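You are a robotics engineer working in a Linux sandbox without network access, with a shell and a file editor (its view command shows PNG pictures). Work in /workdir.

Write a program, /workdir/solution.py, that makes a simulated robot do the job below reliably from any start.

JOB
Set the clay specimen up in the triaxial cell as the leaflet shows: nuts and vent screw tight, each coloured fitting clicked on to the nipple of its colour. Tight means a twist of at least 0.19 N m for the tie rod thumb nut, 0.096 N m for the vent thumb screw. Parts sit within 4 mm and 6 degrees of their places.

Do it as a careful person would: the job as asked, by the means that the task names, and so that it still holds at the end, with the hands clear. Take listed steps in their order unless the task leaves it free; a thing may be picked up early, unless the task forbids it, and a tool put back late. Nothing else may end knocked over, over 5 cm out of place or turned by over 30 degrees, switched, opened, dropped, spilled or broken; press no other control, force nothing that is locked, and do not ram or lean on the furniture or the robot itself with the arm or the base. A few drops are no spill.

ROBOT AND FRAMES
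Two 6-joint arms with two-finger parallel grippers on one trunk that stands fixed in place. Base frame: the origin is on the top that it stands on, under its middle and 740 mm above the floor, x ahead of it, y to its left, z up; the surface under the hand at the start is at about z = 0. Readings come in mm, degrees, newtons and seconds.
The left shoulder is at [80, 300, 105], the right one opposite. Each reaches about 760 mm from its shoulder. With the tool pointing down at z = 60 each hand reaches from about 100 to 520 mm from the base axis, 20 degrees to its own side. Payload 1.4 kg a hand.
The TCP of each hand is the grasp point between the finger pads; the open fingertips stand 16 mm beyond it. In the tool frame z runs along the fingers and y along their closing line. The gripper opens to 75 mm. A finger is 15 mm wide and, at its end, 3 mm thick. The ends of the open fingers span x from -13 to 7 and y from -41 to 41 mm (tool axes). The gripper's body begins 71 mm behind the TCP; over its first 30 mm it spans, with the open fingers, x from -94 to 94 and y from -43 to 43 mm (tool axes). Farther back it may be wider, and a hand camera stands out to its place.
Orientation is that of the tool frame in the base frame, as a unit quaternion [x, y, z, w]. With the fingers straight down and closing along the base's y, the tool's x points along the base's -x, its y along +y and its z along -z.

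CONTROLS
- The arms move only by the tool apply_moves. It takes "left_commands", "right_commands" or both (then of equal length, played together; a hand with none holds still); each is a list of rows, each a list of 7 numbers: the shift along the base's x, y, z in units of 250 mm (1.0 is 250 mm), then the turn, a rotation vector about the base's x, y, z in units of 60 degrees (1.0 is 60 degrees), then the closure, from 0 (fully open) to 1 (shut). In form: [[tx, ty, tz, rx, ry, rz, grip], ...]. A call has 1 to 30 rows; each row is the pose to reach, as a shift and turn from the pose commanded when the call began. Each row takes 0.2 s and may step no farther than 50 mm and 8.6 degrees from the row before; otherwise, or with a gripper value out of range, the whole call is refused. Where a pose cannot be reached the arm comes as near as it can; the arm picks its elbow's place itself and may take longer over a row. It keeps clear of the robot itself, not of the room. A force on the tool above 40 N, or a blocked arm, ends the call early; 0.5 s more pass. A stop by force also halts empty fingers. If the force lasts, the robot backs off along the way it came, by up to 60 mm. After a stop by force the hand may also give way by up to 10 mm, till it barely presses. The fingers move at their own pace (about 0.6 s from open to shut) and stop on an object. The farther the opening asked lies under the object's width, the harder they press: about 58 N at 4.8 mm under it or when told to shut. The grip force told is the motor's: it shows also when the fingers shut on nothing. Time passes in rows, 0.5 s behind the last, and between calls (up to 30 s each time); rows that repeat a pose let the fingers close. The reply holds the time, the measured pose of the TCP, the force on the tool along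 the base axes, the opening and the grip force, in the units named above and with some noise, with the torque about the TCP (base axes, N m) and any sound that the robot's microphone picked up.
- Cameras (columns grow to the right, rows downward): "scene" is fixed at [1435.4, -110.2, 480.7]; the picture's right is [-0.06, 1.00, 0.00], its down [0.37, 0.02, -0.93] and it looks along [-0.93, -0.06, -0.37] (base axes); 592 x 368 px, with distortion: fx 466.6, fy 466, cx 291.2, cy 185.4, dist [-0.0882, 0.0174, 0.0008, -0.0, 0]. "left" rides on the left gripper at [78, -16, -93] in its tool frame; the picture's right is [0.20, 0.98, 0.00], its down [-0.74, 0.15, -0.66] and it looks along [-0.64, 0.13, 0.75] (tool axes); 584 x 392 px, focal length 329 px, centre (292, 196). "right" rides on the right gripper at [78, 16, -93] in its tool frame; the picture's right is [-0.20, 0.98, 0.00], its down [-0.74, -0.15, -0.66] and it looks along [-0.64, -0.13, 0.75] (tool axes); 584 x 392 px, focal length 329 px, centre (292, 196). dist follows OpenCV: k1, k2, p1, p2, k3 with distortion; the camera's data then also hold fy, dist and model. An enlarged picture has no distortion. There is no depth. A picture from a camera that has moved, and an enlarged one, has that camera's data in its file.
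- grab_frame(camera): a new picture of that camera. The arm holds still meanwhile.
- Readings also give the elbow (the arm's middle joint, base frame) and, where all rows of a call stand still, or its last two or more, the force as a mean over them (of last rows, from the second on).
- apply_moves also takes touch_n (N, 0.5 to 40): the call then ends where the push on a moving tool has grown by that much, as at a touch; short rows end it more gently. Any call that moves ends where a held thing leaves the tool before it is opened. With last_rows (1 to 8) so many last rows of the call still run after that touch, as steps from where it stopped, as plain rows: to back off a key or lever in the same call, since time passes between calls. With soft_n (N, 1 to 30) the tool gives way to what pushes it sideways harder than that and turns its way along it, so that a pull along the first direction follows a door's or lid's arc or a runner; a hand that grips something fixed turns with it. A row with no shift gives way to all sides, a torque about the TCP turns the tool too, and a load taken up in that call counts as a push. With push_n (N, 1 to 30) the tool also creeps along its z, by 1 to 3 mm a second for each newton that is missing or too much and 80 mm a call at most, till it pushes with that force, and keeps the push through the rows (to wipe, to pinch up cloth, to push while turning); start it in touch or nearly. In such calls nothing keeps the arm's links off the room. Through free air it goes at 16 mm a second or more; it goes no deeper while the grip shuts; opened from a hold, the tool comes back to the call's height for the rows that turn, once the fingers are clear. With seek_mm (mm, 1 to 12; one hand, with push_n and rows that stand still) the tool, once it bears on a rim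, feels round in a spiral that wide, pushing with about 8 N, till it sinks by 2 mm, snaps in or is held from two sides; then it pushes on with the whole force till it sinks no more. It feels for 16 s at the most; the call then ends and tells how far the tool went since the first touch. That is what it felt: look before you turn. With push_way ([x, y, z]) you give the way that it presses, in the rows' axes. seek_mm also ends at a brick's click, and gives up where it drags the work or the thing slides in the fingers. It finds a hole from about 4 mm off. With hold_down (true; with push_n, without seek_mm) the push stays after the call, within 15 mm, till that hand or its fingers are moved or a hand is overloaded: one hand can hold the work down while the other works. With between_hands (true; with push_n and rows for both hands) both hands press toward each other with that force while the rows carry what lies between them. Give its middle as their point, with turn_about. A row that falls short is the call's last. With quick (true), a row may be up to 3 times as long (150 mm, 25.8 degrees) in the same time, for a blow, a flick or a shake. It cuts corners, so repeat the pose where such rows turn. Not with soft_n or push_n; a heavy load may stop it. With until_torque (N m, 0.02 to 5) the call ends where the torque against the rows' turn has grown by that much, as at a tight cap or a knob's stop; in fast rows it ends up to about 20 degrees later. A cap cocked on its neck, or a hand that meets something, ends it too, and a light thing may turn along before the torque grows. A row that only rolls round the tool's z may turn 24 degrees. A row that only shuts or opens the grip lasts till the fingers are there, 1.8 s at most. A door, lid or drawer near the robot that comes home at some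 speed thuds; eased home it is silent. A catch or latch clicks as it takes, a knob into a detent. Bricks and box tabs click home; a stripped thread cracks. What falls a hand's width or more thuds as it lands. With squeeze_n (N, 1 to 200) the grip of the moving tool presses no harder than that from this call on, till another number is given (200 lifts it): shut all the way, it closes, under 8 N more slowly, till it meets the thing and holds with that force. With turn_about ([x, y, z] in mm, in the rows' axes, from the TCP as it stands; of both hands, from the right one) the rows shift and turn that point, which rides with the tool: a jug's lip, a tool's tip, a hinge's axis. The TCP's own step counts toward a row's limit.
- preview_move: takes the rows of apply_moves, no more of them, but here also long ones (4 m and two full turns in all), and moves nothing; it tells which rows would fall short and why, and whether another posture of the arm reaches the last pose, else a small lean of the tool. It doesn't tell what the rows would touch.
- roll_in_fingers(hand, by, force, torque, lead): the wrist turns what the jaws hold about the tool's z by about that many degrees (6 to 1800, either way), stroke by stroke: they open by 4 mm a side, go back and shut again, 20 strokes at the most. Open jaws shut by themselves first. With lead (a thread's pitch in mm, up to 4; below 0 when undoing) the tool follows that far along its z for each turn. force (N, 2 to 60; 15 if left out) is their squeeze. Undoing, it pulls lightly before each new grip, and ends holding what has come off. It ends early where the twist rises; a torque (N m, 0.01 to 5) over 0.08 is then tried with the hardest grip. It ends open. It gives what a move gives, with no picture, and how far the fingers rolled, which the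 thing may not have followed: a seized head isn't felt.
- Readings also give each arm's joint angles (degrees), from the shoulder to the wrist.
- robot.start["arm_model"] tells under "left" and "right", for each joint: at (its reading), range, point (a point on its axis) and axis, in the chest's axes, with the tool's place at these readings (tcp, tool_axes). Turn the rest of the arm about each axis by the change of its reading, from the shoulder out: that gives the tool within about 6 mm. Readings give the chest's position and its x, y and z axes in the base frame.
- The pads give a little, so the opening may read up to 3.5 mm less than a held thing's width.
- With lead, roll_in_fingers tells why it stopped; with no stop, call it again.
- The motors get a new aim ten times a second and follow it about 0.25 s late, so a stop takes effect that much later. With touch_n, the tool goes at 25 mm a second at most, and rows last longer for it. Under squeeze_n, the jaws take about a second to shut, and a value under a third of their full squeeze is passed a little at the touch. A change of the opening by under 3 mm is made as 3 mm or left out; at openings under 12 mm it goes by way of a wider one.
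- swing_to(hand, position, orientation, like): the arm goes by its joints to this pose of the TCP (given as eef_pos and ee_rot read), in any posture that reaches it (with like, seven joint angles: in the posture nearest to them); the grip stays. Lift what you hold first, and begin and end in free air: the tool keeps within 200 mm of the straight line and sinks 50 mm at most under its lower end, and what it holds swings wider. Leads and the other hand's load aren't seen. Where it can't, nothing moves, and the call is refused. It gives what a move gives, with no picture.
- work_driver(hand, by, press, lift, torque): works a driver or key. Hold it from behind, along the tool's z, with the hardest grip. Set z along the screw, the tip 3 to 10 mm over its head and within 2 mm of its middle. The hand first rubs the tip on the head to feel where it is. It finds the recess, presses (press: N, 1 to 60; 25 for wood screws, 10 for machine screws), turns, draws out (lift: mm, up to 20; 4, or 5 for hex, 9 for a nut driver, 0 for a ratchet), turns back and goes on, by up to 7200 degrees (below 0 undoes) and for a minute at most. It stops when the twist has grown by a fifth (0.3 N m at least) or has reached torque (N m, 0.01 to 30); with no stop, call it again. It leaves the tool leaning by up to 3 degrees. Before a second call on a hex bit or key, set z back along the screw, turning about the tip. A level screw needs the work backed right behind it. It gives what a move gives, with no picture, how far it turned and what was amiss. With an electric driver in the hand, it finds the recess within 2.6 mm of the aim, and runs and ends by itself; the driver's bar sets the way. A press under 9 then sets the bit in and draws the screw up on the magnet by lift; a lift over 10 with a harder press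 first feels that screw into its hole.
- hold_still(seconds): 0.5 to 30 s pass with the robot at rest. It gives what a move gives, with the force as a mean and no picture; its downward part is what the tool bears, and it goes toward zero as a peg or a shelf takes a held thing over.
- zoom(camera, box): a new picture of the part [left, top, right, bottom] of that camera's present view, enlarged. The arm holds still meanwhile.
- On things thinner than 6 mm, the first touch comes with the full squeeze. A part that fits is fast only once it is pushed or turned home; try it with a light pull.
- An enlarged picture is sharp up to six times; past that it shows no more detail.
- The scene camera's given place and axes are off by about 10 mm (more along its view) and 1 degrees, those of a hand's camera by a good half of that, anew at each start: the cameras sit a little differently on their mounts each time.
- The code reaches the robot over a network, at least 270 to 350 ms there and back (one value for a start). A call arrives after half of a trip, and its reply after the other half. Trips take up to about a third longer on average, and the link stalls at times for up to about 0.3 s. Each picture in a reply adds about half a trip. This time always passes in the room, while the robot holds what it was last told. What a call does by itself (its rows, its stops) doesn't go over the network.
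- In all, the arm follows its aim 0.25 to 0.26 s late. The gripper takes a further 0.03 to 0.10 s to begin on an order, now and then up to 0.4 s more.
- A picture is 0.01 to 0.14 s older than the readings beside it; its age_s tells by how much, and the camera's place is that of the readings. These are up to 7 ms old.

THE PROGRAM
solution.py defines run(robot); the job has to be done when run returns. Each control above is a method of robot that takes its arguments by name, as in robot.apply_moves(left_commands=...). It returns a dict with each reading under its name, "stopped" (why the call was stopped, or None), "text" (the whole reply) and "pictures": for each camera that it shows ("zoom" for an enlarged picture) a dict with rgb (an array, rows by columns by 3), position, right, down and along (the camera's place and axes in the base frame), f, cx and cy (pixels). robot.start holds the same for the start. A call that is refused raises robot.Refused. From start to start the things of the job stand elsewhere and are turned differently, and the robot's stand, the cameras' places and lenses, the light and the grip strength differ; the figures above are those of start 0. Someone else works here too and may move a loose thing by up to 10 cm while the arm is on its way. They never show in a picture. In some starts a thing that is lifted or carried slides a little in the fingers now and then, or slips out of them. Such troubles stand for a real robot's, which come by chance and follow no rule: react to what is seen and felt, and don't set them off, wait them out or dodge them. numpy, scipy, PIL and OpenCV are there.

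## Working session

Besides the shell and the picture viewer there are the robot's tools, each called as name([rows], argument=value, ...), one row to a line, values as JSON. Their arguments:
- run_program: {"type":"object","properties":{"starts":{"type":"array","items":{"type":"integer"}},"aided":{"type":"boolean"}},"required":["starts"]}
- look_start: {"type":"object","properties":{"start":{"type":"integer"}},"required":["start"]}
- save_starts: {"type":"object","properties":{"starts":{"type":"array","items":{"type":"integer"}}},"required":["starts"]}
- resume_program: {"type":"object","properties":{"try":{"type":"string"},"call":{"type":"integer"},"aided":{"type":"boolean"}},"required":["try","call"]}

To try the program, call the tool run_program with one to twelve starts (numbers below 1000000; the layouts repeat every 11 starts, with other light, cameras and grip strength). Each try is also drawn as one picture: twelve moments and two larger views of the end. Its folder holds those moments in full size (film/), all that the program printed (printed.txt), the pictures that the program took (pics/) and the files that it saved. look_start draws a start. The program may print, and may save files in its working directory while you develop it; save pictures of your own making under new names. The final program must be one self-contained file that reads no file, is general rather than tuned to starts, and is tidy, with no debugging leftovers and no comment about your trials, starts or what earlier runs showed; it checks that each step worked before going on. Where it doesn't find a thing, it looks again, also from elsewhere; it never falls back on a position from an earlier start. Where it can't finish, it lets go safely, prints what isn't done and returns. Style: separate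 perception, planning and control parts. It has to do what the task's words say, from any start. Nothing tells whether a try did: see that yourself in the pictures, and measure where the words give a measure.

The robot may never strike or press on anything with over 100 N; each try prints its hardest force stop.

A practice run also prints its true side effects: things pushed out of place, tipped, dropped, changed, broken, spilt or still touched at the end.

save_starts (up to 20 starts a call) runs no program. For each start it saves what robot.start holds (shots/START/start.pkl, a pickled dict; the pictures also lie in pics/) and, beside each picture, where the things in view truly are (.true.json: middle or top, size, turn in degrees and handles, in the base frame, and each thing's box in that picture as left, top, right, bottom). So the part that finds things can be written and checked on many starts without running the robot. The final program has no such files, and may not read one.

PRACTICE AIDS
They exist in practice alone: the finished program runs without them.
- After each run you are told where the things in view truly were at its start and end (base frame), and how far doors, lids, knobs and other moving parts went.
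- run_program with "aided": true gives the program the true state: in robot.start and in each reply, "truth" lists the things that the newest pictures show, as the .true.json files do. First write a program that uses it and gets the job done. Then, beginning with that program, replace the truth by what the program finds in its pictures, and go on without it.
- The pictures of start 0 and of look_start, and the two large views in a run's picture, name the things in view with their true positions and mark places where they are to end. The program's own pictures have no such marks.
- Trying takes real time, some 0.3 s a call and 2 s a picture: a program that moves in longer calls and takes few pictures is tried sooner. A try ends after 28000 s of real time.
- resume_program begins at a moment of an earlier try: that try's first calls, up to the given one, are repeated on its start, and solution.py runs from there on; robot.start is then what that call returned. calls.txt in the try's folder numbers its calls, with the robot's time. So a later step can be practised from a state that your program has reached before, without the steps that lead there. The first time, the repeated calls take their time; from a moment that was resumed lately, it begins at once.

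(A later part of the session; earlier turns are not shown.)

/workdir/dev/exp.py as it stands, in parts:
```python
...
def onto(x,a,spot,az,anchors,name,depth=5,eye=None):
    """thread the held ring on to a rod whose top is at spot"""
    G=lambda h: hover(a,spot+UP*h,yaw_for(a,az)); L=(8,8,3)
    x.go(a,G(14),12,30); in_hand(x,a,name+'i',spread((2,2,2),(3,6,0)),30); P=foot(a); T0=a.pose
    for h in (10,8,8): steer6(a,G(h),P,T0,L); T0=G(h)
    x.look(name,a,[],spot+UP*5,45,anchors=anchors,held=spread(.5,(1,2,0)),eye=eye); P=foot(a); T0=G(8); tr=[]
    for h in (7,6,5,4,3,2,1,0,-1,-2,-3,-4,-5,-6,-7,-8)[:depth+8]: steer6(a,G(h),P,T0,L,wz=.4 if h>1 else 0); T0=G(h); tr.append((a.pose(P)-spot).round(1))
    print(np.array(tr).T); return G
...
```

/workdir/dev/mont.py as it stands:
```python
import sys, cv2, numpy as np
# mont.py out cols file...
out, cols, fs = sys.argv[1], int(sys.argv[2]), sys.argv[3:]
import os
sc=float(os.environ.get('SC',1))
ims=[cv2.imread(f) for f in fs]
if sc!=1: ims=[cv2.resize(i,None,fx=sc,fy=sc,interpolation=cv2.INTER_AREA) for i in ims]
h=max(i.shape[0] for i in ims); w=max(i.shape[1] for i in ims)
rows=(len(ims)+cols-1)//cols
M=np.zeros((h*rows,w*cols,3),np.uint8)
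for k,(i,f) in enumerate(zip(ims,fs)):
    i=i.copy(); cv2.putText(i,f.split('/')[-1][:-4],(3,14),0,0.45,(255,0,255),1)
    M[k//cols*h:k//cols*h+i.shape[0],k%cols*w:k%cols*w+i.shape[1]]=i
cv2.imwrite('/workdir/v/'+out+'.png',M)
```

resume_program(try="058_start10", call=1017, aided=true)

```text
start 10: the program ran to its end; ended at 1675 s after 81 calls; force stops 0; side effects: tx ram is still touched; picture: runs/059_start10/film.png
truly, at the start (base frame, mm): triaxial cell base middle [409.0, -94.0, 99.0], turned 145.0 degrees; porous disc middle [815.0, -264.0, 20.0], turned 128.0 degrees; porous disc middle [772.0, -209.0, 20.0], turned 128.0 degrees; triaxial specimen middle [648.0, -73.0, 38.0], turned 166.0 degrees; loading pad middle [729.0, -154.0, 24.0], turned 128.0 degrees; cell chamber middle [545.0, -268.0, 71.0], turned 119.0 degrees; cell head middle [668.0, -375.0, 18.0], turned 141.0 degrees; loading ram middle [123.0, 129.0, 53.0], turned 121.0 degrees; tie rod thumb nut middle [217.0, -26.0, 16.0], turned 121.0 degrees; tie rod thumb nut middle [186.0, 25.0, 16.0], turned 121.0 degrees; tie rod thumb nut middle [155.0, 76.0, 16.0], turned 121.0 degrees; vent thumb screw middle [183.0, 166.0, 35.0], turned 121.0 degrees; cell line coupler middle [400.0, 222.0, 17.0], turned 120.0 degrees; back line coupler middle [493.0, 89.0, 17.0], turned 119.0 degrees; pore pressure sensor middle [453.0, 174.0, 25.0], turned 161.0 degrees; leaflet middle [466.0, -519.0, 133.0], turned 124.0 degrees
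truly, at the end (base frame, mm): triaxial cell base middle [408.0, -94.0, 99.0], turned 145.0 degrees; porous disc middle [393.0, -117.0, 42.0], turned -168.0 degrees; porous disc middle [394.0, -118.0, 126.0], turned 175.0 degrees; triaxial specimen middle [391.0, -118.0, 84.0], turned 113.0 degrees; loading pad middle [394.0, -117.0, 138.0], turned 176.0 degrees; cell chamber middle [392.0, -116.0, 93.0], turned 153.0 degrees; cell head middle [393.0, -117.0, 182.0], turned 144.0 degrees; tie rod washer middle [359.0, -164.0, 179.0], turned 91.0 degrees; loading ram middle [392.0, -116.0, 191.0], turned 62.0 degrees; tie rod thumb nut middle [359.0, -164.0, 195.0], turned 42.0 degrees; tie rod thumb nut middle [155.0, 75.0, 16.0], turned 121.0 degrees; vent thumb screw middle [412.0, -90.0, 192.0], turned 40.0 degrees; cell line coupler middle [494.0, -64.0, 44.0], turned 86.0 degrees; back line coupler middle [452.0, -34.0, 44.0], turned 110.0 degrees; pore pressure sensor middle [409.0, -3.0, 52.0], turned 141.0 degrees; fittings rack middle [200.0, 67.0, 19.0], turned 121.0 degrees
 0.24 -0.2 18.9  []
     [([412.0, -90.0, 192.0], 40.0)]
[124.2  127.86   8.  ]
  best az [ 1.5  80.   25.   49.35]
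  look pickram15 hand [ 1.19 -3.41 -1.14 -0.09 -0.66  0.15] sd [0.09 0.32 0.15] ['0.80/203', '0.95/189']
  look pickram15 ram [ 2.42 -1.11  0.   -0.    0.    0.  ] sd [0.29 0.08 0.  ] ['0.80/203', '0.93/142']
at ram pos [125.25 120.15 101.24] err [-0.24 -0.19 -0.54] [ 0.39 -0.89  0.02] lag [-0.38 -0.31 -0.82  1.08 -0.76  0.33] F [-0.2  0.5 -0.3] T [-0.01  0.03  0.03] w 39.9 0.0 
gripped pos [125.18 119.84 102.48] err [-0.31 -0.5   0.71] [ 0.57 -0.96  0.04] lag [-0.4  -0.05 -0.94  1.13 -0.78  0.36] F [-0.04  0.2  -0.13] T [ 0.03 -0.02  0.01] w 21.0 26.0 
lifted pos [124.32 119.3  141.15] err [-0.86 -0.54 -6.33] [-0.36 -0.31 -0.1 ] lag [-0.43 -0.57 -1.5   0.41 -0.58 -0.04] F [ 0.36 -0.6  -2.29] T [-0.01  0.02  0.02] w 21.0 25.7 
eye (0.55, 105, 40) [354.66  77.23 257.84]
eye [-0.77  0.11  0.18 -0.15 -0.08 -0.3 ] [0.15 0.12 0.12] (0.9719042663891779, 934)
kept s29 at clock 1634.3
  in hand r0i [-0.64  0.42 -0.   -0.2  -0.31 -0.  ] 1.00/86
  look r0 hand [ 0.13 -2.87  0.45 -0.74 -0.15 -0.21] sd [0.56 0.15 0.5 ] ['1.00/20', '0.87/80', '0.89/64']
  look r0 hand [-0.42 -0.25 -0.02  0.    0.02  0.02] sd [0.13 0.11 0.16] ['1.00/20', '0.87/80', '0.89/64']
  look r0 ram [ 0.12 -0.12  0.    0.61 -0.32  0.  ] sd [0.15 0.4  0.5 ] ['1.00/126', '0.97/87', '0.96/91']
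[[ 0.3 -0.1 -0.2 -0.4 -0.1 -0.3  0.3 -0.1  0.1 -0.   0.1  0.4  0.5 -0.4 -0.4 -0.2]
 [-1.6 -0.7 -0.7 -0.9 -0.7  1.2  1.4  0.8  1.   0.8  0.4  0.  -0.1 -0.9 -0.9 -0.8]
 [ 7.6  7.6  6.3  3.7  1.8  2.2  0.  -1.3 -1.5 -2.1 -2.5 -3.  -3.1 -5.8 -5.7 -6. ]]
-12 [ -0.1  -0.4 -12.4  19.9  45.6] [-0.6  0.1 -1.2 -0.5 -0.9  0.5] -0.04 0.8 21.0  []
-17 [  0.1  -0.6 -18.   19.7  45.5] [-0.5 -0.  -1.2 -0.5 -1.   0.4] 0.03 0.7 21.0  []
-22 [  0.1  -0.7 -22.7  19.6  45.5] [-0.5 -0.  -1.1 -0.6 -1.1  0.4] 0.03 1.5 21.0  []
-27 [  0.3  -0.7 -28.1  19.6  45.4] [-0.6 -0.2 -1.  -0.7 -1.2  0.5] 0.02 0.3 21.0  []
-32 [ -0.2  -0.6 -33.2  19.6  45.4] [-0.4 -0.  -1.2 -0.6 -1.   0.5] 0.01 0.4 21.0  []
-37 [  0.1  -0.6 -37.6  19.6  45.5] [-0.4 -0.  -1.1 -0.6 -1.1  0.6] -0.01 1.4 21.0  []
-42 [  0.1  -0.5 -43.6  19.6  45.4] [-0.4 -0.1 -1.2 -0.6 -1.2  0.6] 0.03 1.3 21.0  []
-47 [  0.1  -0.4 -48.2  19.6  45.4] [-0.5 -0.2 -1.  -0.7 -1.2  0.6] 0.05 0.5 21.0  []
-52 [ -0.3  -0.6 -53.3  19.6  45.4] [-0.5 -0.1 -1.1 -0.8 -1.3  0.7] -0.05 -0.5 21.0  []
-57 [  0.5   0.1 -53.8  19.4  46.2] [-0.5  0.5 -1.1 -0.6 -1.3  0.5] 0.0 2.9 21.0  []
```

```bash
cd /workdir; head -20 runs/059_start10/printed.txt; R=runs/059_start10; python3 dev/mont.py m 3 $R/r0_so.png $R/r0_ho.png $R/r0_eo.png $R/z1.png $R/e1.png
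```

```text
15 13.6 [ 1.3 -0.5 -2.2  5.5 46.9] [-0.3  0.5 -1.6  1.8 -0.6  1. ] 0.14 0.29 19.2  []
     [([412.0, -90.0, 192.0], 40.0)]
25 24.4 [-1.7 -0.8 -2.7  6.2 46.4] [-0.2  1.  -2.   1.6  0.2  1.4] 0.23 0.13 19.2  []
     [([412.0, -90.0, 192.0], 40.0)]
35 30.9 [-0.3 -0.7 -2.6  6.3 46.5] [-0.2  0.7 -1.7  1.6  0.   1.6] 0.27 -0.22 19.2  []
     [([412.0, -90.0, 192.0], 40.0)]
200 53.3 [-0.8 -0.9 -2.3  6.1 46.2] [-0.2  0.5 -1.3  1.   0.1  1.3] 0.24 -0.2 18.9  []
     [([412.0, -90.0, 192.0], 40.0)]
[124.2  127.86   8.  ]
  best az [ 1.5  80.   25.   49.35]
  look pickram15 hand [ 1.19 -3.41 -1.14 -0.09 -0.66  0.15] sd [0.09 0.32 0.15] ['0.80/203', '0.95/189']
  look pickram15 ram [ 2.42 -1.11  0.   -0.    0.    0.  ] sd [0.29 0.08 0.  ] ['0.80/203', '0.93/142']
at ram pos [125.25 120.15 101.24] err [-0.24 -0.19 -0.54] [ 0.39 -0.89  0.02] lag [-0.38 -0.31 -0.82  1.08 -0.76  0.33] F [-0.2  0.5 -0.3] T [-0.01  0.03  0.03] w 39.9 0.0 
gripped pos [125.18 119.84 102.48] err [-0.31 -0.5   0.71] [ 0.57 -0.96  0.04] lag [-0.4  -0.05 -0.94  1.13 -0.78  0.36] F [-0.04  0.2  -0.13] T [ 0.03 -0.02  0.01] w 21.0 26.0 
lifted pos [124.32 119.3  141.15] err [-0.86 -0.54 -6.33] [-0.36 -0.31 -0.1 ] lag [-0.43 -0.57 -1.5   0.41 -0.58 -0.04] F [ 0.36 -0.6  -2.29] T [-0.01  0.02  0.02] w 21.0 25.7 
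eye (0.55, 105, 40) [354.66  77.23 257.84]
eye [-0.77  0.11  0.18 -0.15 -0.08 -0.3 ] [0.15 0.12 0.12] (0.9719042663891779, 934)
kept s29 at clock 1634.3
  in hand r0i [-0.64  0.42 -0.   -0.2  -0.31 -0.  ] 1.00/86
  look r0 hand [ 0.13 -2.87  0.45 -0.74 -0.15 -0.21] sd [0.56 0.15 0.5 ] ['1.00/20', '0.87/80', '0.89/64']
```

```bash
cd /workdir
for r in 016 017 018 020; do echo "=== $r"; cat runs/${r}_start10/solution.py | tail -n +3; done 2>/dev/null | cut -c1-330; ls runs
```

```text
=== 016
def run(robot):
    x=X(robot); out=[]; a=x.L
    x.go(a,Pose(aim(-30,30),(420,20,130))); P=a.command
    for ax in range(3):
        seq=[*np.arange(0,4.1,.5),*np.arange(3.5,-4.1,-.5),*np.arange(-3.5,.1,.5)]
        for i,s in enumerate(seq):
            T=P.shifted(np.eye(3)[ax]*s); a.send([T]); r=robot.hold_still(seconds=.5) if i%8==7 else None
            out.append(dict(ax=ax,s=s,cmd=solve_joints('left',T),q=a.joints.copy(),pos=a.read.pos-P.pos,F=a.force,T=a.torque,later=r and np.array(r['left_eef_pos'])-P.pos))
    print(a.text)
    pickle.dump(out,open('lag.pkl','wb'))
=== 017
def run(robot):
    x=X(robot); out=[]; a=x.L
    def raw(r=None): return None
    log=[]
    orig=a.note
    def note(r):
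        orig(r); log.append(dict(tag=tag[0],pos=r['left_eef_pos'],rot=r['left_ee_rot'],q=np.delete(r['left_joint angles'],2),F=a.force,T=a.torque,stopped=r.get('stopped')))
    tag=['go']; a.note=note
    def move(q,n=3,hold=1,t=''):
        q0=solve_joints('left',a.command); tag[0]=t
        a.send([tool_pose('left',q0+(q-q0)*(i+1)/n) for i in range(n)]+[tool_pose('left',q)]*hold); log[-1]['cmd']=q; log[-1]['dq']=q-q0
    x.go(a,Pose(aim(-30,30),(420,60,150))); Q=solve_joints('left',a.command)
    for j in (1,2,0,3):
        e=np.eye(6)[j]
        for amp,n in ((2,1),(2,4),(1.2,1),(3,8)):
            for k in range(2):
                for s in (1,-1):
                    move(Q+s*amp*e,2,0,'away'); move(Q+e*0.07*k,n,1,f'j{j} {amp} {n} {-s}')
    rng=np.random.default_rng(0)
    for i in range(16):
        move(Q+rng.normal(size=6)*(3,2,2,3,3,4),5,1,'rand')
    # desync then swing
    P=a.command; a.send([P.shifted((8,0,6))]); a.command=P
    T=tool_pose('left',Q); tag[0]='swing'
    r=robot.swing_to(hand='left',position=T.pos.tolist(),orientation=Rotation.from_matrix(T.rot).as_quat().tolist(),like=np.insert(Q,2,0).tolist()); a.note(r); a.command=T; log[-1]['cmd']=Q; log[-1]['dq']=Q*0
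    print(r['text'])
    for i in range(8):
        move(Q+rng.normal(size=6)*(3,2,2,3,3,4),5,1,'rand2')
    for p,az,t in (((300,150,60),0,0),((600,100,120),-20,45),((380,0,300),-40,45),((200,150,150),-40,10),((450,250,60),0,10)):
        x.go(a,Pose(aim(az,t),p).shifted(UP*30)); Q=solve_joints('left',a.command)
        for s in (1,-1,1,-1):
            move(Q+s*np.array([1.5,1,1,2,2,2]),4,1,f'far {p}')
    pickle.dump(log,open('lag.pkl','wb'))
=== 018
def run(robot):
    x=X(robot); a=x.L; rng=np.random.default_rng(1); res={}
    def cmd(q,n=1,hold=0):
        q0=solve_joints('left',a.command); a.send([tool_pose('left',q0+(q-q0)*(i+1)/n) for i in range(n)]+[tool_pose('left',q)]*hold)
    for p,az,t in (((480,60,60),-30,30),((400,30,220),-35,30),((400,30,250),-35,45)):
        x.go(a,Pose(aim(az,t),p).shifted(UP*20))
        for rep in range(4):
            for mode in ('cart','wrist','wrist+take','j2'):
                G=Pose(aim(az,t),p+rng.normal(size=3)*5)
                a.line(G.shifted(UP*25+rng.normal(size=3)*5),15); a.line(G.shifted(UP*9),6)
                bias=np.zeros(6); errs=[]
                q0=solve_joints('left',a.command)
                for k,h in enumerate([9,9,9,8,7,6,5,4,3,2,1,0]):
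                    T,P,A=arm_chain('left',a.joints); J=np.c_[np.cross(A,T.pos-P)*DEG,A].T
                    miss=G.pos-a.pose.pos; miss[2]=0
                    want=a.model.reading(a.model.solve(G.shifted(UP*h)))
                    if mode=='cart': bias+=0.6*np.linalg.solve(J,np.r_[miss,0,0,0])
                    else:
                        dq=np.linalg.solve(J[:2,3:5],miss[:2])
                        if mode=='wrist': bias[3:5]+=0.6*dq
                        else:
                            lag=(solve_joints('left',a.command)-a.joints)[3:5]
                            take=np.where(np.abs(dq)>.06,np.sign(dq)*np.maximum(0,.08-np.sign(dq)*lag),0) if mode=='wrist+take' else 0
                            bias[3:5]+=(0.5 if mode=='wrist+take' else .8)*dq+.5*take
                    if mode=='j2':
                        if k==0: w0=want
                        s=np.linalg.solve(J[:3][:,[1,3,4]],[0,0,h-9]); want=w0.copy(); want[[1,3,4]]+=s
                    cmd(want+bias); errs.append(a.pose.pos-G.pos-UP*h)
                res.setdefault((p,mode),[]).append(errs)
    for k,v in res.items():
        v=np.array(v); print(k,'lat rms per step',np.sqrt((v[:,:,:2]**2).sum(2).mean(0)).round(1),'z last',v[:,-1,2].round(1))
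=== 020
def run(robot):
    x=restore(robot,'019_start10/s1'); a=x.L; base=x.get('base'); b=x.get('red')
    N=base.pose([*NIPPLES['red'],NIPPLE_TOP]); b.local=upright(N-UP*11); x.get('blue').local=upright(base.pose([*NIPPLES['blue'],NIPPLE_FOOT])); x.get('yellow').local=upright(base.pose([*NIPPLES['yellow'],NIPPLE_FOOT]))
    T=tool_at(N+UP*13,-55,38,(0,0,2)); a.grip(34); x.go(a,T.shifted(UP*40),6); x.look('red',a,[],N,55,anchors=[base,b]); a.line(T,8); a.settle(T); a.grip(0,hold=6); x.hold(a,b); P=foot(a); T=a.pose
    def pulse(f,rows,**k):
        a.press(T,P,[0,0,-10]); q=a.postures([T])[0]; q0=a.aim; p0=a.push
        a.push=levers('left',q,tool_pose('left',q)(P))@[0,0,-f,0,0,0]; q1=a.aim_for(q); a.push=p0
        up=[q0+(q1-q0)*(i+1)/rows for i in range(rows)]
        a.play(up+[q1]*2+up[-2::-1]+[q0],**k); print('pulse',f,rows,a.force,sounds(a)); 
        a.press(T,P,[0,0,0]); print('  foot',b.pose.pos-N)
    pulse(16,2); pulse(22,3); pulse(28,4); pulse(36,5); pulse(46,3,quick=True)
    a.grip(34); x.drop(a); a.line(a.pose.shifted(UP*50)); x.zoom('red_free',N)
    x.go(a,Pose(aim(30,10),(300,400,150)))
    a=x.R; ch=x.get('chamber'); rest=x.get('rest')
    pick(x,a,ch,132,45,(0,0,0),26,off=-42,az=0,half=90,up=30,lift=10); a.weight=.27
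    a.line(a.pose.shifted(UP*15)); x.show(a,'held'); x.zoom('ch_held',ch.pose.pos+UP*70,130)
    goal=np.array((380,120,0.)); x.go(a,tool_at(goal+UP*160-42*heading(135*DEG),45,45),12)
    x.look('ch',a,[],ch.pose.pos+UP*80,110,held=spread((2,2,2),(3,3,0)))
    set_down(x,a,goal,opening=26,name='chamber'); a.line(a.pose.shifted(UP*35)); x.keep('s2')
    R=aim(-5,58)@rot_z(80*DEG); tip=lowest(R); p=rest.pose([0,22,8]); T=Pose(R,p-R@tip); a.grip(0)
    x.go(a,T.shifted(UP*30),8); x.look('rest',a,[rest],p,80,doubt=spread((3,3,0),(0,0,2)),anchors=[b for b in x.W if b.name in('disc','pad')])
    p=rest.pose([0,22,8]); T=Pose(R,p-R@tip); a.line(T.shifted(UP*4),6); a.settle(T.shifted(UP*4),tip); a.line(T,3); a.bias[:]=0
    a.press(T,tip,(0,0,-6)); print('tip',a.pose(tip)-p,a.force); x.zoom('rest0',p,140)
    d=unit([-1,.15,0])
    for s in (0,10,25,40):
        a.press(T.shifted(d*s),tip,d*3-UP*6); print(s,'tip',a.pose(tip)-p,a.force); x.zoom(f'rest1_{s}',p,140)
    a.press(a.pose,tip,(0,0,0)); a.line(a.pose.shifted(UP*30)); x.zoom('rest2',p,140)
002_start10
003_start10
004_start10
005_start10
006_start10
007_start10
008_start10
008_start21
009_start10
009_start21
010_start10
011_start10
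012_start10
013_start10
014_start10
015_start10
016_start10
017_start10
018_start10
019_start10
020_start10
021_start10
022_start10
023_start10
024_start10
025_start10
026_start10
027_start10
028_start10
029_start10
030_start10
031_start10
032_start10
033_start10
034_start10
035_start10
036_start10
037_start10
038_start10
039_start10
040_start10
041_start10
042_start10
043_start10
044_start10
045_start10
046_start10
047_start10
048_start10
049_start10
050_start10
051_start10
052_start10
053_start10
054_start10
055_start10
056_start10
057_start10
058_start10
059_start10
```

```bash
cd /workdir; for r in 019 029 030 031 032 033 034 035 036 037 038; do echo "=== $r"; cat runs/${r}_start10/solution.py | tail -n +4; done 2>/dev/null | cut -c1-420
```

```text
=== 019
    x=X(robot); a=x.L; base=x.get('base')
    for c in ('red','blue','yellow'):
        b=x.get(c); h=FITTING_HEIGHT[c]-10; tilt=dict(yellow=25,blue=30,red=38)[c]; g=(0,0,2)
        pick(x,a,b,h,tilt,g,40)
        N=base.pose([*NIPPLES[c],NIPPLE_TOP])
        az=best_az(x,a,N+UP*(h-13),tilt,g,34,(0,30),skip=[b])
        x.go(a,tool_at(N+UP*(h+25),az,tilt,g),10)
        a.line(hover_for(a,N+UP*7),8)
        x.look(f'{c}0',a,[],N,55,anchors=[base])
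        ok,G=insert(x,a,N,name=c); P=foot(a); a.bias[:]=0
        for f in (4,8,12,16,20,25,30,36):
            a.press(G.shifted(UP*(b.pose.pos[2]-N[2]-1)),P,[0,0,-f]); print(f'   push {f} foot',b.pose.pos-N,round(b.pose.lean/DEG,2),a.force,sounds(a))
            if 'click' in a.text or a.stopped: break
        x.zoom(f'{c}_end',N)
        a.press(a.pose,P,[0,0,0]); x.show(a,'unloaded'); print('   foot',b.pose.pos-N)
        T=a.pose; a.press(T,P,[0,0,4]); print('   pulled foot',b.pose.pos-N); a.press(T,P,[0,0,0])
        a.grip(34); x.drop(a); x.show(a,'open'); a.line(a.pose.shifted(UP*50)); x.zoom(f'{c}_free',N)
    x.keep('s1')
=== 029
    x=restore(robot,'024_start10/s3'); a=x.R; rest=x.get('rest'); a.model.elbow_limit-=4
    a.line(a.pose.shifted((-40,0,50)),10)
    sp=x.get('specimen')
    az=pick(x,a,sp,55,55,(0,0,3),56,squeeze=6,up=45,back=15,half=55,lift=40); a.weight=.16
    goal=np.array([545,30,0.]); T=a.pose.turned(UP*2*DEG,a.pose.pos); T=T.shifted(goal+UP*15-(T@sp.local).pos)
    x.go(a,T,10,25); x.look('sp',a,[],goal+UP*40,60)
    set_down(x,a,goal,force=1.5,opening=60,name='spec'); a.line(a.pose.shifted(UP*50-25*heading(az*DEG)),10); x.zoom('sp2',goal+UP*40)
    print(why(x,a,a.pose)); a.grip(0)
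    for b in (x.get('pad'),x.get('disc'),x.get('disc',1)): b.attach(rest)
    c=rest.pose((100,-30,0)); az=26
    T=hook_pose(c,az,7); side=heading((az+90)*DEG); S=T.shifted(side*7); P=lowest(T.rot)
    print('gap',why(x,a,S,0,25))
    x.go(a,S.shifted(UP*40-20*heading(az*DEG)),10,20)
    x.look('rest',a,[],rest.pose((70,0,15)),60,anchors=[rest,x.get('pad'),x.get('disc',1)])
    a.line(S.shifted(UP*12),6); a.settle(S.shifted(UP*12),P)
    for h in range(10,-7,-2): a.steer(S.shifted(UP*h),P)
    print('down',a.pose(P)-S(P)); x.zoom('z0',c,105); x.snap('h0',a); x.keep('s4')
    B=rest.pose; poses=[]
    for k in range(36):
        B=B.turned(UP*DEG,B((-100,0,0))); B=B@Pose(None,(-3.5*np.interp(k,[0,12,25],[.5,.3,.1]),0,0))
        c=B((100,-30,0))
        for az in np.arange(az-1.5,az+3,.5):
            T=hook_pose(c,az,7).shifted(-4*UP)
            if a.model.room(a.model.solve(T))>2 and az>-5 and Space(a.model,[x.get('base')],0,by_hand=[None]).gap(a.model.solve(T.shifted(UP*4)),6)>4: break
        poses.append(T)
    for k in range(0,36,9):
        a.follow(a.postures(poses[k:k+9]),4); print(k,bearing(poses[k+8].axis)/DEG,a.pose(P)-poses[k+8](P),a.force,a.stopped); x.zoom(f'z{1+k//9}',a.pose(P)+(30,-30,0),130)
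    print('want',B.pos,B.yaw/DEG)
    a.line(a.pose.shifted(UP*30+10*side),10); x.zoom('z5',a.pose(P)+(30,-30,-30),130)
=== 030
    x=restore(robot,'024_start10/s3'); a=x.R; rest=x.get('rest'); a.model.elbow_limit-=4
    a.line(a.pose.shifted((-40,0,50)),10)
    sp=x.get('specimen')
    az=pick(x,a,sp,55,55,(0,0,3),56,squeeze=6,up=45,back=15,half=55,lift=40,weight=.16)
    goal=np.array([525,62,0.]); T=hover(a,goal+UP*15,best_turn(x,a,goal))
    x.go(a,T,10,25); x.look('sp',a,[],goal+UP*40,60)
    set_down(x,a,goal,force=1.5,opening=60,name='spec'); a.line(a.pose.shifted(UP*50-25*unit(a.pose.axis*(1,1,0))),10); x.zoom('sp2',goal+UP*40)
    print(why(x,a,a.pose)); a.grip(0)
    for b in (x.get('pad'),x.get('disc'),x.get('disc',1)): b.attach(rest)
    c=rest.pose((100,-30,0)); az=26
    T=hook_pose(c,az,7); side=heading((az+90)*DEG); S=T.shifted(side*7); P=lowest(T.rot)
    print('gap',why(x,a,S,0,25))
    x.go(a,S.shifted(UP*40-20*heading(az*DEG)),10,20)
    x.look('rest',a,[],rest.pose((70,0,15)),60,anchors=[rest,x.get('pad'),x.get('disc',1)])
    a.line(S.shifted(UP*12),6); a.settle(S.shifted(UP*12),P)
    for h in range(10,-7,-2): a.steer(S.shifted(UP*h),P)
    print('down',a.pose(P)-S(P)); x.zoom('z0',c,105); x.snap('h0',a); x.keep('s4')
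    B=rest.pose; poses=[]
    for k in range(36):
        B=B.turned(UP*DEG,B((-100,0,0))); B=B@Pose(None,(-3.5*np.interp(k,[0,12,25],[.5,.3,.1]),0,0))
        c=B((100,-30,0))
        for az in np.arange(az-1.5,az+3,.5):
            T=hook_pose(c,az,7).shifted(-4*UP)
            if a.model.room(a.model.solve(T))>2 and az>-5 and Space(a.model,[x.get('base')],0,by_hand=[None]).gap(a.model.solve(T.shifted(UP*4)),6)>4: break
        poses.append(T)
    for k in range(0,36,9):
        a.follow(a.postures(poses[k:k+9]),4); print(k,bearing(poses[k+8].axis)/DEG,a.pose(P)-poses[k+8](P),a.force,a.stopped); x.zoom(f'z{1+k//9}',a.pose(P)+(30,-30,0),130)
    print('want',B.pos,B.yaw/DEG)
    a.line(a.pose.shifted(UP*30+10*side),10); x.zoom('z5',a.pose(P)+(30,-30,-30),130)
=== 031
    x=restore(robot,'030_start10/s4'); a=x.R; base=x.get('base')
    a.line(a.pose.shifted((-10,0,45)),10)
    for q2,q3,q4 in ((63,62,-28),(55,80,-38),(50,90,-42),(44,98,-40),(57,62,-8),(54,62,0)):
        q=np.array([13,q2,q3,q4,90,-80.]); a.follow([np.r_[13,a.posture[1:]],q],15); out=[]
        if not isinstance(robot,Dry):
          for q1 in np.arange(15,30,.5):
            q[0]=q1; a.play([a.aim_for(q)]*1)
            if a.lag[0]>.75: break
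        T,pts,ax=a.model.chain(a.posture); rods=[base.pose((*r,198)) for r in RODS]
        rel=[rot_z(-a.posture[0]*DEG)@(p-arm_root('right')*(1,1,0)) for p in [pts[2],pts[3],*rods]]
        print(a.posture,a.lag[0],T.pos[2],np.round(rel).tolist(),why(x,a,T,0,40)[1:])
=== 032
    x=restore(robot,'030_start10/s4'); a=x.R; rest=x.get('rest')
    a.line(a.pose.shifted((-10,0,45)),10); a.line(a.pose.shifted((-40,-40,30)),10); a.grip(75)
    az=18; y0=4
    S,P=pad_pose(rest.pose((105,y0,0)),az,60,-45); print(why(x,a,S,75,25))
    x.go(a,S.shifted(UP*40-20*heading(az*DEG)),10,20)
    x.look('rest',a,[],rest.pose((70,0,15)),60,anchors=[rest,x.get('pad'),x.get('disc',1)])
    a.line(S.shifted(UP*12),6); a.settle(S.shifted(UP*12),P)
    for h in range(10,-7,-2): a.steer(S.shifted(UP*h),P)
    c=S(P); print('down',a.pose(P)-S(P)); x.zoom('z0',c,105); x.snap('h0',a); x.keep('s5')
    B=rest.pose; poses=[pad_pose(B((s,y0,-5)),az,60,-45)[0] for s in (102,99,96)]
    for k in range(33):
        B=B.turned(UP*DEG,B((-100,-70,0))); poses.append(pad_pose(B((96,y0,-5)),az,60,-45)[0])
    for k in range(0,36,9):
        a.follow(a.postures(poses[k:k+9]),3); print(k,a.pose(P)-poses[k+8](P),a.force,a.stopped); x.zoom(f'z{1+k//9}',a.pose(P)+(30,-30,0),130)
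    print('want',B.pos,B.yaw/DEG)
    a.line(a.pose.shifted(UP*40),10); x.zoom('z5',a.pose(P)+(30,-30,-30),130)
=== 033
    x=restore(robot,'030_start10/s4'); a=x.R; rest=x.get('rest'); ram=x.get('ram'); a.model.elbow_limit+=4
    a.line(a.pose.shifted((-25,0,45)),10); a.line(a.pose.shifted((-40,-40,30)),10)
    az=pick(x,a,ram,82,43,(0,0,2),40,up=35,back=10,half=60,lift=50,weight=.1)
    x.look('ram',a,[],ram.pose((0,0,45)),70,held=spread(1.5,(3,3,0))); print(ram.local.pos,ram.pose.lean/DEG); x.keep('s6')
    p=rest.pose((86,-44,0)); best=max(((min(x.space(a,by_load=[None,rest]).gap(q,15)+min(a.model.room(q),15),99),-lean,az) for az in range(0,40,3) for lean in range(0,40,3) for q in [a.model.solve(peg_pose(a,p,az,lean))] if a.model.room(q)>0)); print(best)
    az,lean=best[2],-best[1]; S=peg_pose(a,p,az,lean); P=foot(a); print(why(x,a,S,limit=20))
    x.go(a,S.shifted(UP*40-25*heading(az*DEG)),12,30)
    x.look('rest',a,[],rest.pose((80,-10,25)),70,anchors=[rest,x.get('pad'),x.get('disc',1)],held=spread(1,(2,2,0))); S=peg_pose(a,p,az,lean); P=foot(a)
    a.line(S.shifted(UP*16),6); a.settle(S.shifted(UP*16),P)
    for h in range(14,-3,-2): a.steer(S.shifted(UP*h),P)
    c=S(P); print('down',a.pose(P)-S(P)); x.zoom('z0',c+UP*25,105); x.snap('h0',a); x.keep('s7')
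    B=rest.pose; poses=[peg_pose(a,B((86,s,-1)),az,lean) for s in (-41,-38,-36)]
    for k in range(41):
        B=B.turned(UP*DEG,B((-75,0,0))); poses.append(peg_pose(a,B((86,-36,-1)),az,lean*max(0,1-k/70)))
    for k in range(0,44,11):
        a.follow(a.postures(poses[k:k+11]),4); print(k,a.pose(P)-poses[k+10](P),a.force,a.stopped); x.zoom(f'z{1+k//11}',a.pose(P)+(30,-30,20),130)
    print('want',B.pos,B.yaw/DEG)
    a.line(a.pose.shifted(UP*40-8*B.rot[:,1]),10); x.zoom('z5',a.pose(P)+(30,-30,-30),130)
    x.look('ram2',a,[],ram.pose((0,0,45)),70,held=spread(2.5,(6,6,0))); x.keep('s8')
=== 034
    x=restore(robot,'033_start10/s8'); a=x.R; rest=x.get('rest'); ram=x.get('ram'); tray=x.get('tray'); rest.local=upright((739,-258,0),161*DEG)
    a.line(a.pose.shifted((-30,0,40)),10)
    spot=tray.pose((120,0,38)); yaw=best_turn(x,a,spot,(-25,20),by_load=[tray]); x.go(a,hover(a,spot+UP*20,yaw),12,30)
    x.look('holder',a,[],spot,60,anchors=[tray,x.get('vent screw'),x.get('nut',2),x.get('washer',2)],held=spread(1,(3,3,0)))
    ok,G=insert(x,a,spot,name='ram',yaw=yaw); print(ok)
    a.bias[:]=0; a.line(G.shifted(UP*-28),5); print(ram.pose.pos-spot); a.weight=0; a.line(G.shifted(UP*-30),5); a.grip(40); x.drop(a); ram.local=upright(spot-UP*30)
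    a.line(a.pose.shifted(UP*35),10); x.zoom('z0',spot); x.keep('s9')
    T=lambda B=None:end_pose(B or rest.pose,14,45)
    a.grip(75); x.go(a,T().shifted(UP*35-20*heading(-19*DEG)),12,30)
    x.look('rest',a,[rest],rest.pose((70,0,15)),70,doubt=spread((3,3,0),(0,0,2)),anchors=[x.get('pad'),x.get('disc',1),x.get('disc',0),x.get('head')])
    a.line(T().shifted(UP*14),8); a.settle(T().shifted(UP*14),(6,0,15))
    for h in (10,6,3,1,0): a.steer(T().shifted(UP*h),(6,0,15))
    x.show(a,'at board',T()); a.grip(0,14,hold=7); x.show(a,'gripped',T()); x.zoom('z1',rest.pose((80,0,20))); x.snap('h1',a); x.keep('s10')
    B0,B1=rest.pose,upright((580,-235,0),190*DEG); Bs=[between(B0,B1,s) for s in np.linspace(0,1,21)]
    poses=[end_pose(B,14,45-(45-22)*s,z=4) for B,s in zip(Bs,np.linspace(0,1,21))]
    for k in (1,11):
        a.follow(a.postures(poses[k:k+10]),7,hold=1); x.show(a,'slid',poses[k+9]); x.zoom(f'z{2+k//11}',Bs[k+9]((40,0,20)),150)
    rest.local=B1; a.line(a.pose.shifted(UP*-2),5); a.grip(75); a.line(a.pose.shifted(UP*50),10); x.keep('s11')
=== 035
    x=restore(robot,'034_start10/s11'); a=x.R; rest=x.get('rest'); rest.local=upright((589,-235,0),190*DEG); base=x.get('base')
    d=x.get('disc',0); pick(x,a,d,4,45,corner_g(45,3),54,15,az=-8,up=30,back=10,half=60,lift=40,weight=.02); x.keep('s12')
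    stack(x,a,38,[base],'d1'); x.keep('s13')
=== 036
    x=restore(robot,'035_start10/s12'); a=x.R; base=x.get('base')
    old=a.note
    def note(r): old(r); print(sounds(a),'q',a.joints,'lag',a.lag)
    a.note=note
    az=gap_az(x); f=heading(az*DEG); G=hover(a,base.pose((0,0,48))-85*f,yaw_for(a,az))
    q=a.postures([G])[0]; r=x.space(a).route(a.posture,q,12); print(np.round(r,1))
    a.bias[:]=0
    rows=a.paced([a.aim_for(p) for p in r],30)
    for k in range(0,len(rows),5): a.play(rows[k:k+5]+rows[k:k+5][-1:]); print('   lag',a.lag, a.pose.pos)
=== 037
def run(robot):
    # where does the robot's own avoidance begin?
    chance=np.random.default_rng(1); out=[]
    s=robot.start; P0=Pose(Rotation.from_quat(s['right_ee_rot']).as_matrix(),s['right_eef_pos'])
    for k in range(260):
        q=chance.uniform((-20,-45,110,0,50,-90),(100,15,170,80,130,90)); T=tool_pose('right',q)
        if T.pos[2]<20 or T(PALMS['right'].skin)[:,2].min()<10: continue
        r=robot.preview_move(right_commands=[[*((T.pos-P0.pos)/250),*(turn_of(T.rot@P0.rot.T)/(60*DEG)),0]])
        out.append((q,r['text']))
    pickle.dump(out,open('prev.pkl','wb')); print(len(out),out[0][1],out[1][1])
=== 038
    x=restore(robot,'035_start10/s12'); a=x.R; base=x.get('base'); d1,d2,sp,pad=x.get('disc',0),x.get('disc',1),x.get('specimen'),x.get('pad')
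    stack(x,a,38,[base],'d1',opening=40.4); x.keep('s13')
    pick(x,a,sp,58,55,corner_g(55,8),54,6,az=20,up=35,back=25,half=70,lift=40,weight=.16); x.keep('s14')
    stack(x,a,46,[base,d1],'sp',opening=40.6); x.keep('s15')
```

```bash
cd /workdir; for r in 039 040 041 043 045 046; do echo "=== $r"; cat runs/${r}_start10/solution.py | tail -n +4; done 2>/dev/null | cut -c1-420; cat dev/top.py; python3 dev/top.py 2>&1 | tail -3; ls -t v | head -3
```

```text
=== 039
    x=restore(robot,'038_start10/s15'); a=x.R; base=x.get('base'); d1,d2,sp,pad,rest=x.get('disc',0),x.get('disc',1),x.get('specimen'),x.get('pad'),x.get('rest')
    pick(x,a,d2,4,43,corner_g(43,3),54,15,up=30,back=10,half=60,lift=45,weight=.02)
    stack(x,a,122,[base,sp],'d2',opening=40.4)
    pick(x,a,pad,7,43,corner_g(43,5),54,15,up=30,back=10,half=60,lift=45,weight=.03)
    stack(x,a,130,[base,sp,d2],'pad',opening=40.4); x.keep('s16')
    B0,B1=rest.pose,upright((739,-258,0),161*DEG); T=lambda:end_pose(rest.pose,14,24)
    a.grip(75); x.go(a,T().shifted(UP*35),12,30)
    x.look('rest',a,[rest],rest.pose((70,0,15)),70,doubt=spread((3,3,0),(0,0,2)),anchors=[x.get('head')]); B0=rest.pose
    a.line(T().shifted(UP*14),8); a.settle(T().shifted(UP*14),(6,0,15))
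    for h in (10,6,3,1,0): a.steer(T().shifted(UP*h),(6,0,15),.4)
    x.show(a,'at board',T()); a.grip(0,14,hold=7)
    ss=np.linspace(0,1,21); poses=[end_pose(between(B0,B1,s),14,24+(47-24)*s,z=4) for s in ss]
    a.follow(a.postures(poses[1:]),7,hold=1); x.show(a,'slid',poses[-1]); x.zoom('z2',B1((40,0,20)),150)
    rest.local=B1; a.line(a.pose.shifted(UP*-2),5); a.grip(75); poses=[]
    for k in range(0,30,2):
        B=B1.turned(-UP*k*DEG,B1((-100,0,0))); az=-19+k*.7; R=aim(az,47); P=np.array([6.2,-37.2,15.4]); T=Pose(R,B((88,30,2))-R@P)
        if a.model.room(a.model.solve(T))<1: break
        poses.append(T)
    print('nudge',k); a.follow(a.postures(poses),4,hold=1); x.show(a,'nudged',poses[-1]); x.zoom('z3',B((40,0,20)),150)
    a.line(a.pose.shifted(UP*40-30*heading(20*DEG)),10); x.keep('s17')
=== 040
    x=restore(robot,'039_start10/s17'); a=x.R; base=x.get('base'); ch=x.get('chamber'); C=base.pose.pos; anch=[base,x.get('pad'),x.get('specimen')]
    pick(x,a,ch,128,55,corner_g(55,0),26,200,az=30,off=-42,up=32,back=0,half=75,lift=30,weight=.27); x.keep('s18')
    G=lambda z: hover(a,C+UP*z,yaw_for(a,9))
    x.go(a,G(215),10,25); P=foot(a); a.settle(G(215),P,1,3)
    x.look('ch0',a,[],C+UP*215,110,anchors=anch,held=spread(2,(3,3,0))); P=foot(a); print(ch.pose.lean/DEG,ch.local.pos)
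    a.settle(G(212),P,1,3); T0=G(212); tr=[]
    for z in range(204,40,-8):
        a.steer(G(z),P,.3,T0); T0=G(z); tr.append((a.pose(P)-T0(P)).round(1))
    print(np.array(tr).T)
    x.look('ch1',a,[],C+UP*60,90,anchors=anch,held=spread(1.5,(2,2,0))); P=foot(a); print(ch.pose.lean/DEG,ch.local.pos); x.keep('s19')
    ok,GG=insert(x,a,C+UP*29,sink=4,name='chamber',yaw=yaw_for(a,9),up=6); x.zoom('z0',C+UP*50,90)
    for F in (2,5,8):
        a.bias[:]=0; a.press(G(22),P,(0,0,-F),hold=2); print(F,ch.pose.pos-C,ch.pose.lean/DEG,sounds(a))
    x.zoom('z1',C+UP*50,90); x.keep('s20')
=== 041
    x=restore(robot,'040_start10/s18'); a=x.R; base=x.get('base'); ch=x.get('chamber'); C=base.pose.pos; anch=[base,x.get('pad'),x.get('specimen')]
    G=lambda z: hover(a,C+UP*z,yaw_for(a,9))
    x.go(a,G(215),10,25); P=foot(a); a.settle(G(215),P,1,3)
    x.look('ch0',a,[],C+UP*215,110,anchors=anch,held=spread(2,(3,3,0))); P=foot(a); print(ch.pose.lean/DEG,ch.local.pos)
    a.settle(G(212),P,1,3); T0=G(212); tr=[]
    for z in range(204,40,-8):
        a.steer(G(z),P,.3,T0); T0=G(z); tr.append((a.pose(P)-T0(P)).round(1))
    print(np.array(tr).T)
    x.look('ch1',a,[],C+UP*60,90,anchors=anch,held=spread(1.5,(2,2,0))); P=foot(a); print(ch.pose.lean/DEG,ch.local.pos); x.keep('s19')
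    ok,GG=insert(x,a,C+UP*29,sink=4,name='chamber',yaw=yaw_for(a,9),up=6); x.zoom('z0',C+UP*50,90)
    for F in (2,5,8):
        a.bias[:]=0; a.press(G(22),P,(0,0,-F),hold=2); print(F,ch.pose.pos-C,ch.pose.lean/DEG,sounds(a))
    x.zoom('z1',C+UP*50,90); x.keep('s20')
=== 043
    x=restore(robot,'042_start10/s21'); a=x.R; e=x.L; base=x.get('base'); ch=x.get('chamber'); head=x.get('head'); C=base.pose.pos; anch=[base,ch,x.get('pad'),x.get('specimen')]
    G=lambda z: hover(a,C+UP*z,base.pose.yaw); P=foot(a); L=(25,25,58); T0=a.pose
    for z in (210,207,205,204,204): steer6(a,G(z),P,T0,L); T0=G(z); print(z,err6(a,T0,P))
    x.look('hd1',a,[],C+UP*195,90,anchors=anch,held=spread(.5,(1,1,.5)),eye=e); P=foot(a); T0=G(204)
    for z in (204,203,202,201,200,199,198,197,196,195,194,193): steer6(a,G(z),P,T0,L,wz=.4 if z>199 else 0); T0=G(z); print(z,err6(a,T0,P))
    x.zoom('z0',C+UP*195,90); a.bias[:]=0
    for z in (190,184,178,172,166,164): a.line(G(z),3); print(z,err6(a,G(z),P),a.lag)
    for w in (.25,0): a.weight=w; a.press(G(164),P,(0,0,0)); print(w,err6(a,G(164),P),sounds(a))
    a.grip(45); x.drop(a); head.local=upright(C+UP*164,base.pose.yaw); a.line(a.pose.shifted(UP*50),10); x.zoom('z1',C+UP*180,90); x.keep('s22')
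=== 045
    x=restore(robot,'042_start10/s21'); a=x.R; e=x.L; base=x.get('base'); ch=x.get('chamber'); head=x.get('head'); C=base.pose.pos; anch=[base,ch,x.get('pad'),x.get('specimen')]
    in_hand(x,a,'i0')
    G=lambda z: hover(a,C+UP*z,base.pose.yaw); P=foot(a); L=(25,25,58); T0=a.pose
    for z in (210,207,205,205,205): steer6(a,G(z),P,T0,L); T0=G(z); print(z,err6(a,T0,P))
    in_hand(x,a,'i1'); x.look('hd1',a,[],C+UP*195,90,anchors=anch,held=spread(.5,(1,1,.5)),eye=e); P=foot(a); T0=G(205)
    for z in (204,203,202,201,200,199,198,197,196,195,194,193): steer6(a,G(z),P,T0,L,wz=.4 if z>199 else 0); T0=G(z); print(z,err6(a,T0,P))
    x.zoom('z0',C+UP*195,90)
    if head.pose.pos[2]>196: x.keep('stuck'); return
    for z in (190,184,178,172,166,164): a.line(G(z),3); print(z,err6(a,G(z),P),a.lag)
    for w in (.25,0): a.weight=w; a.press(G(164),P,(0,0,0)); print(w,err6(a,G(164),P),sounds(a))
    a.grip(45); x.drop(a); head.local=upright(C+UP*164,base.pose.yaw); a.line(a.pose.shifted(UP*50),10); x.zoom('z1',C+UP*180,90); x.keep('s22')
=== 046
    x=restore(robot,'045_start10/s22'); a=x.R; e=x.L; base=x.get('base'); ch=x.get('chamber'); head=x.get('head'); C=base.pose.pos; anch=[base,ch,head]
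    w=x.get('washer',0); spot=base.pose((*RODS[0],198))
    pick(x,a,w,1.5,45,corner_g(45,4.5),36,20,up=25,back=10,half=40,lift=35)
    G=onto(x,a,spot,25,anch,'w0',eye=e)
    a.line(G(-15),4); print(w.pose.pos); a.grip(32); x.drop(a); w.local=upright(spot-21*UP); a.line(a.pose.shifted(UP*40),10); x.zoom('z0',spot,50)
    n=x.get('nut',0); pick(x,a,n,11,45,corner_g(45,4.5),40,20,up=25,back=10,half=40,lift=35)
    G=onto(x,a,spot,75,anch+[w],'n0',eye=e); x.zoom('z1',spot,50); x.snap('e1',e,spot,40); x.keep('s23')
from feas import *
def topview(W,sc=0.62,title='',extra=()):
    im=np.full((int(900*sc),int(1000*sc),3),255,np.uint8)
    px=lambda p:(int((330-p[1])*sc),int((900-p[0])*sc))
    for r in (500,600,700): cv2.circle(im,px((60,-300)),int(r*sc),(200,200,200),1,cv2.LINE_AA)
    cv2.circle(im,px((60,300)),int(600*sc),(200,230,200),1,cv2.LINE_AA)
    def put(sh,pose,col):
        for c in sh.corners:
            P=np.array([px(p) for p in pose(c)]); cv2.polylines(im,[cv2.convexHull(P)],True,col,1,cv2.LINE_AA)
        for x,y,r,f,t,_ in sh.drums:
            for z in (f,t): cv2.circle(im,px(pose((x,y,z))),int(r*sc+.5),col,1,cv2.LINE_AA)
    for b in W: put(b.shape,b.pose,dict(specimen=(0,0,200),chamber=(200,150,0),head=(255,0,0),rest=(0,140,220),red=(0,0,255),blue=(255,0,0),yellow=(0,190,190)).get(b.name,(0,0,0)))
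    for sh,pose in extra: put(sh,pose,(200,0,200))
    cv2.putText(im,title,(5,20),0,.6,(0,0,0),1); return im
if __name__=='__main__':
    ims=[]
    for s in range(11):
        W=layout(s); ims.append(topview(W,.47,str(s))); g=lambda n:[b for b in W if b.name==n]
        rest=g('rest')[0]; r=lambda p:round(norm((p-arm_root('right'))[:2]))
        print(s,'yaw',round(rest.pose.yaw/DEG),'radial',round(bearing(rest.pose.pos-arm_root('right'))/DEG),'pad,disc,disc',[r(rest.pose((x,0,0))) for x in (70,0,-70)],'corners near/far',r(rest.pose((100,30,0))),r(rest.pose((100,-30,0))),'far end',r(rest.pose((-100,0,0))),'spec',r(g('specimen')[0].pose.pos),'head',r(g('head')[0].pose.pos),'cham',r(g('chamber')[0].pose.pos))
    sheet('a',ims,4)
8 yaw 108 radial 7 pad,disc,disc [667, 677, 694] corners near/far 635 695 far end 703 spec 590 head 560 cham 496
9 yaw 129 radial 6 pad,disc,disc [667, 702, 742] corners near/far 627 681 far end 761 spec 625 head 601 cham 450
10 yaw 128 radial 7 pad,disc,disc [685, 718, 756] corners near/far 645 700 far end 774 spec 630 head 613 cham 486
a.png
m.png
b.png
```

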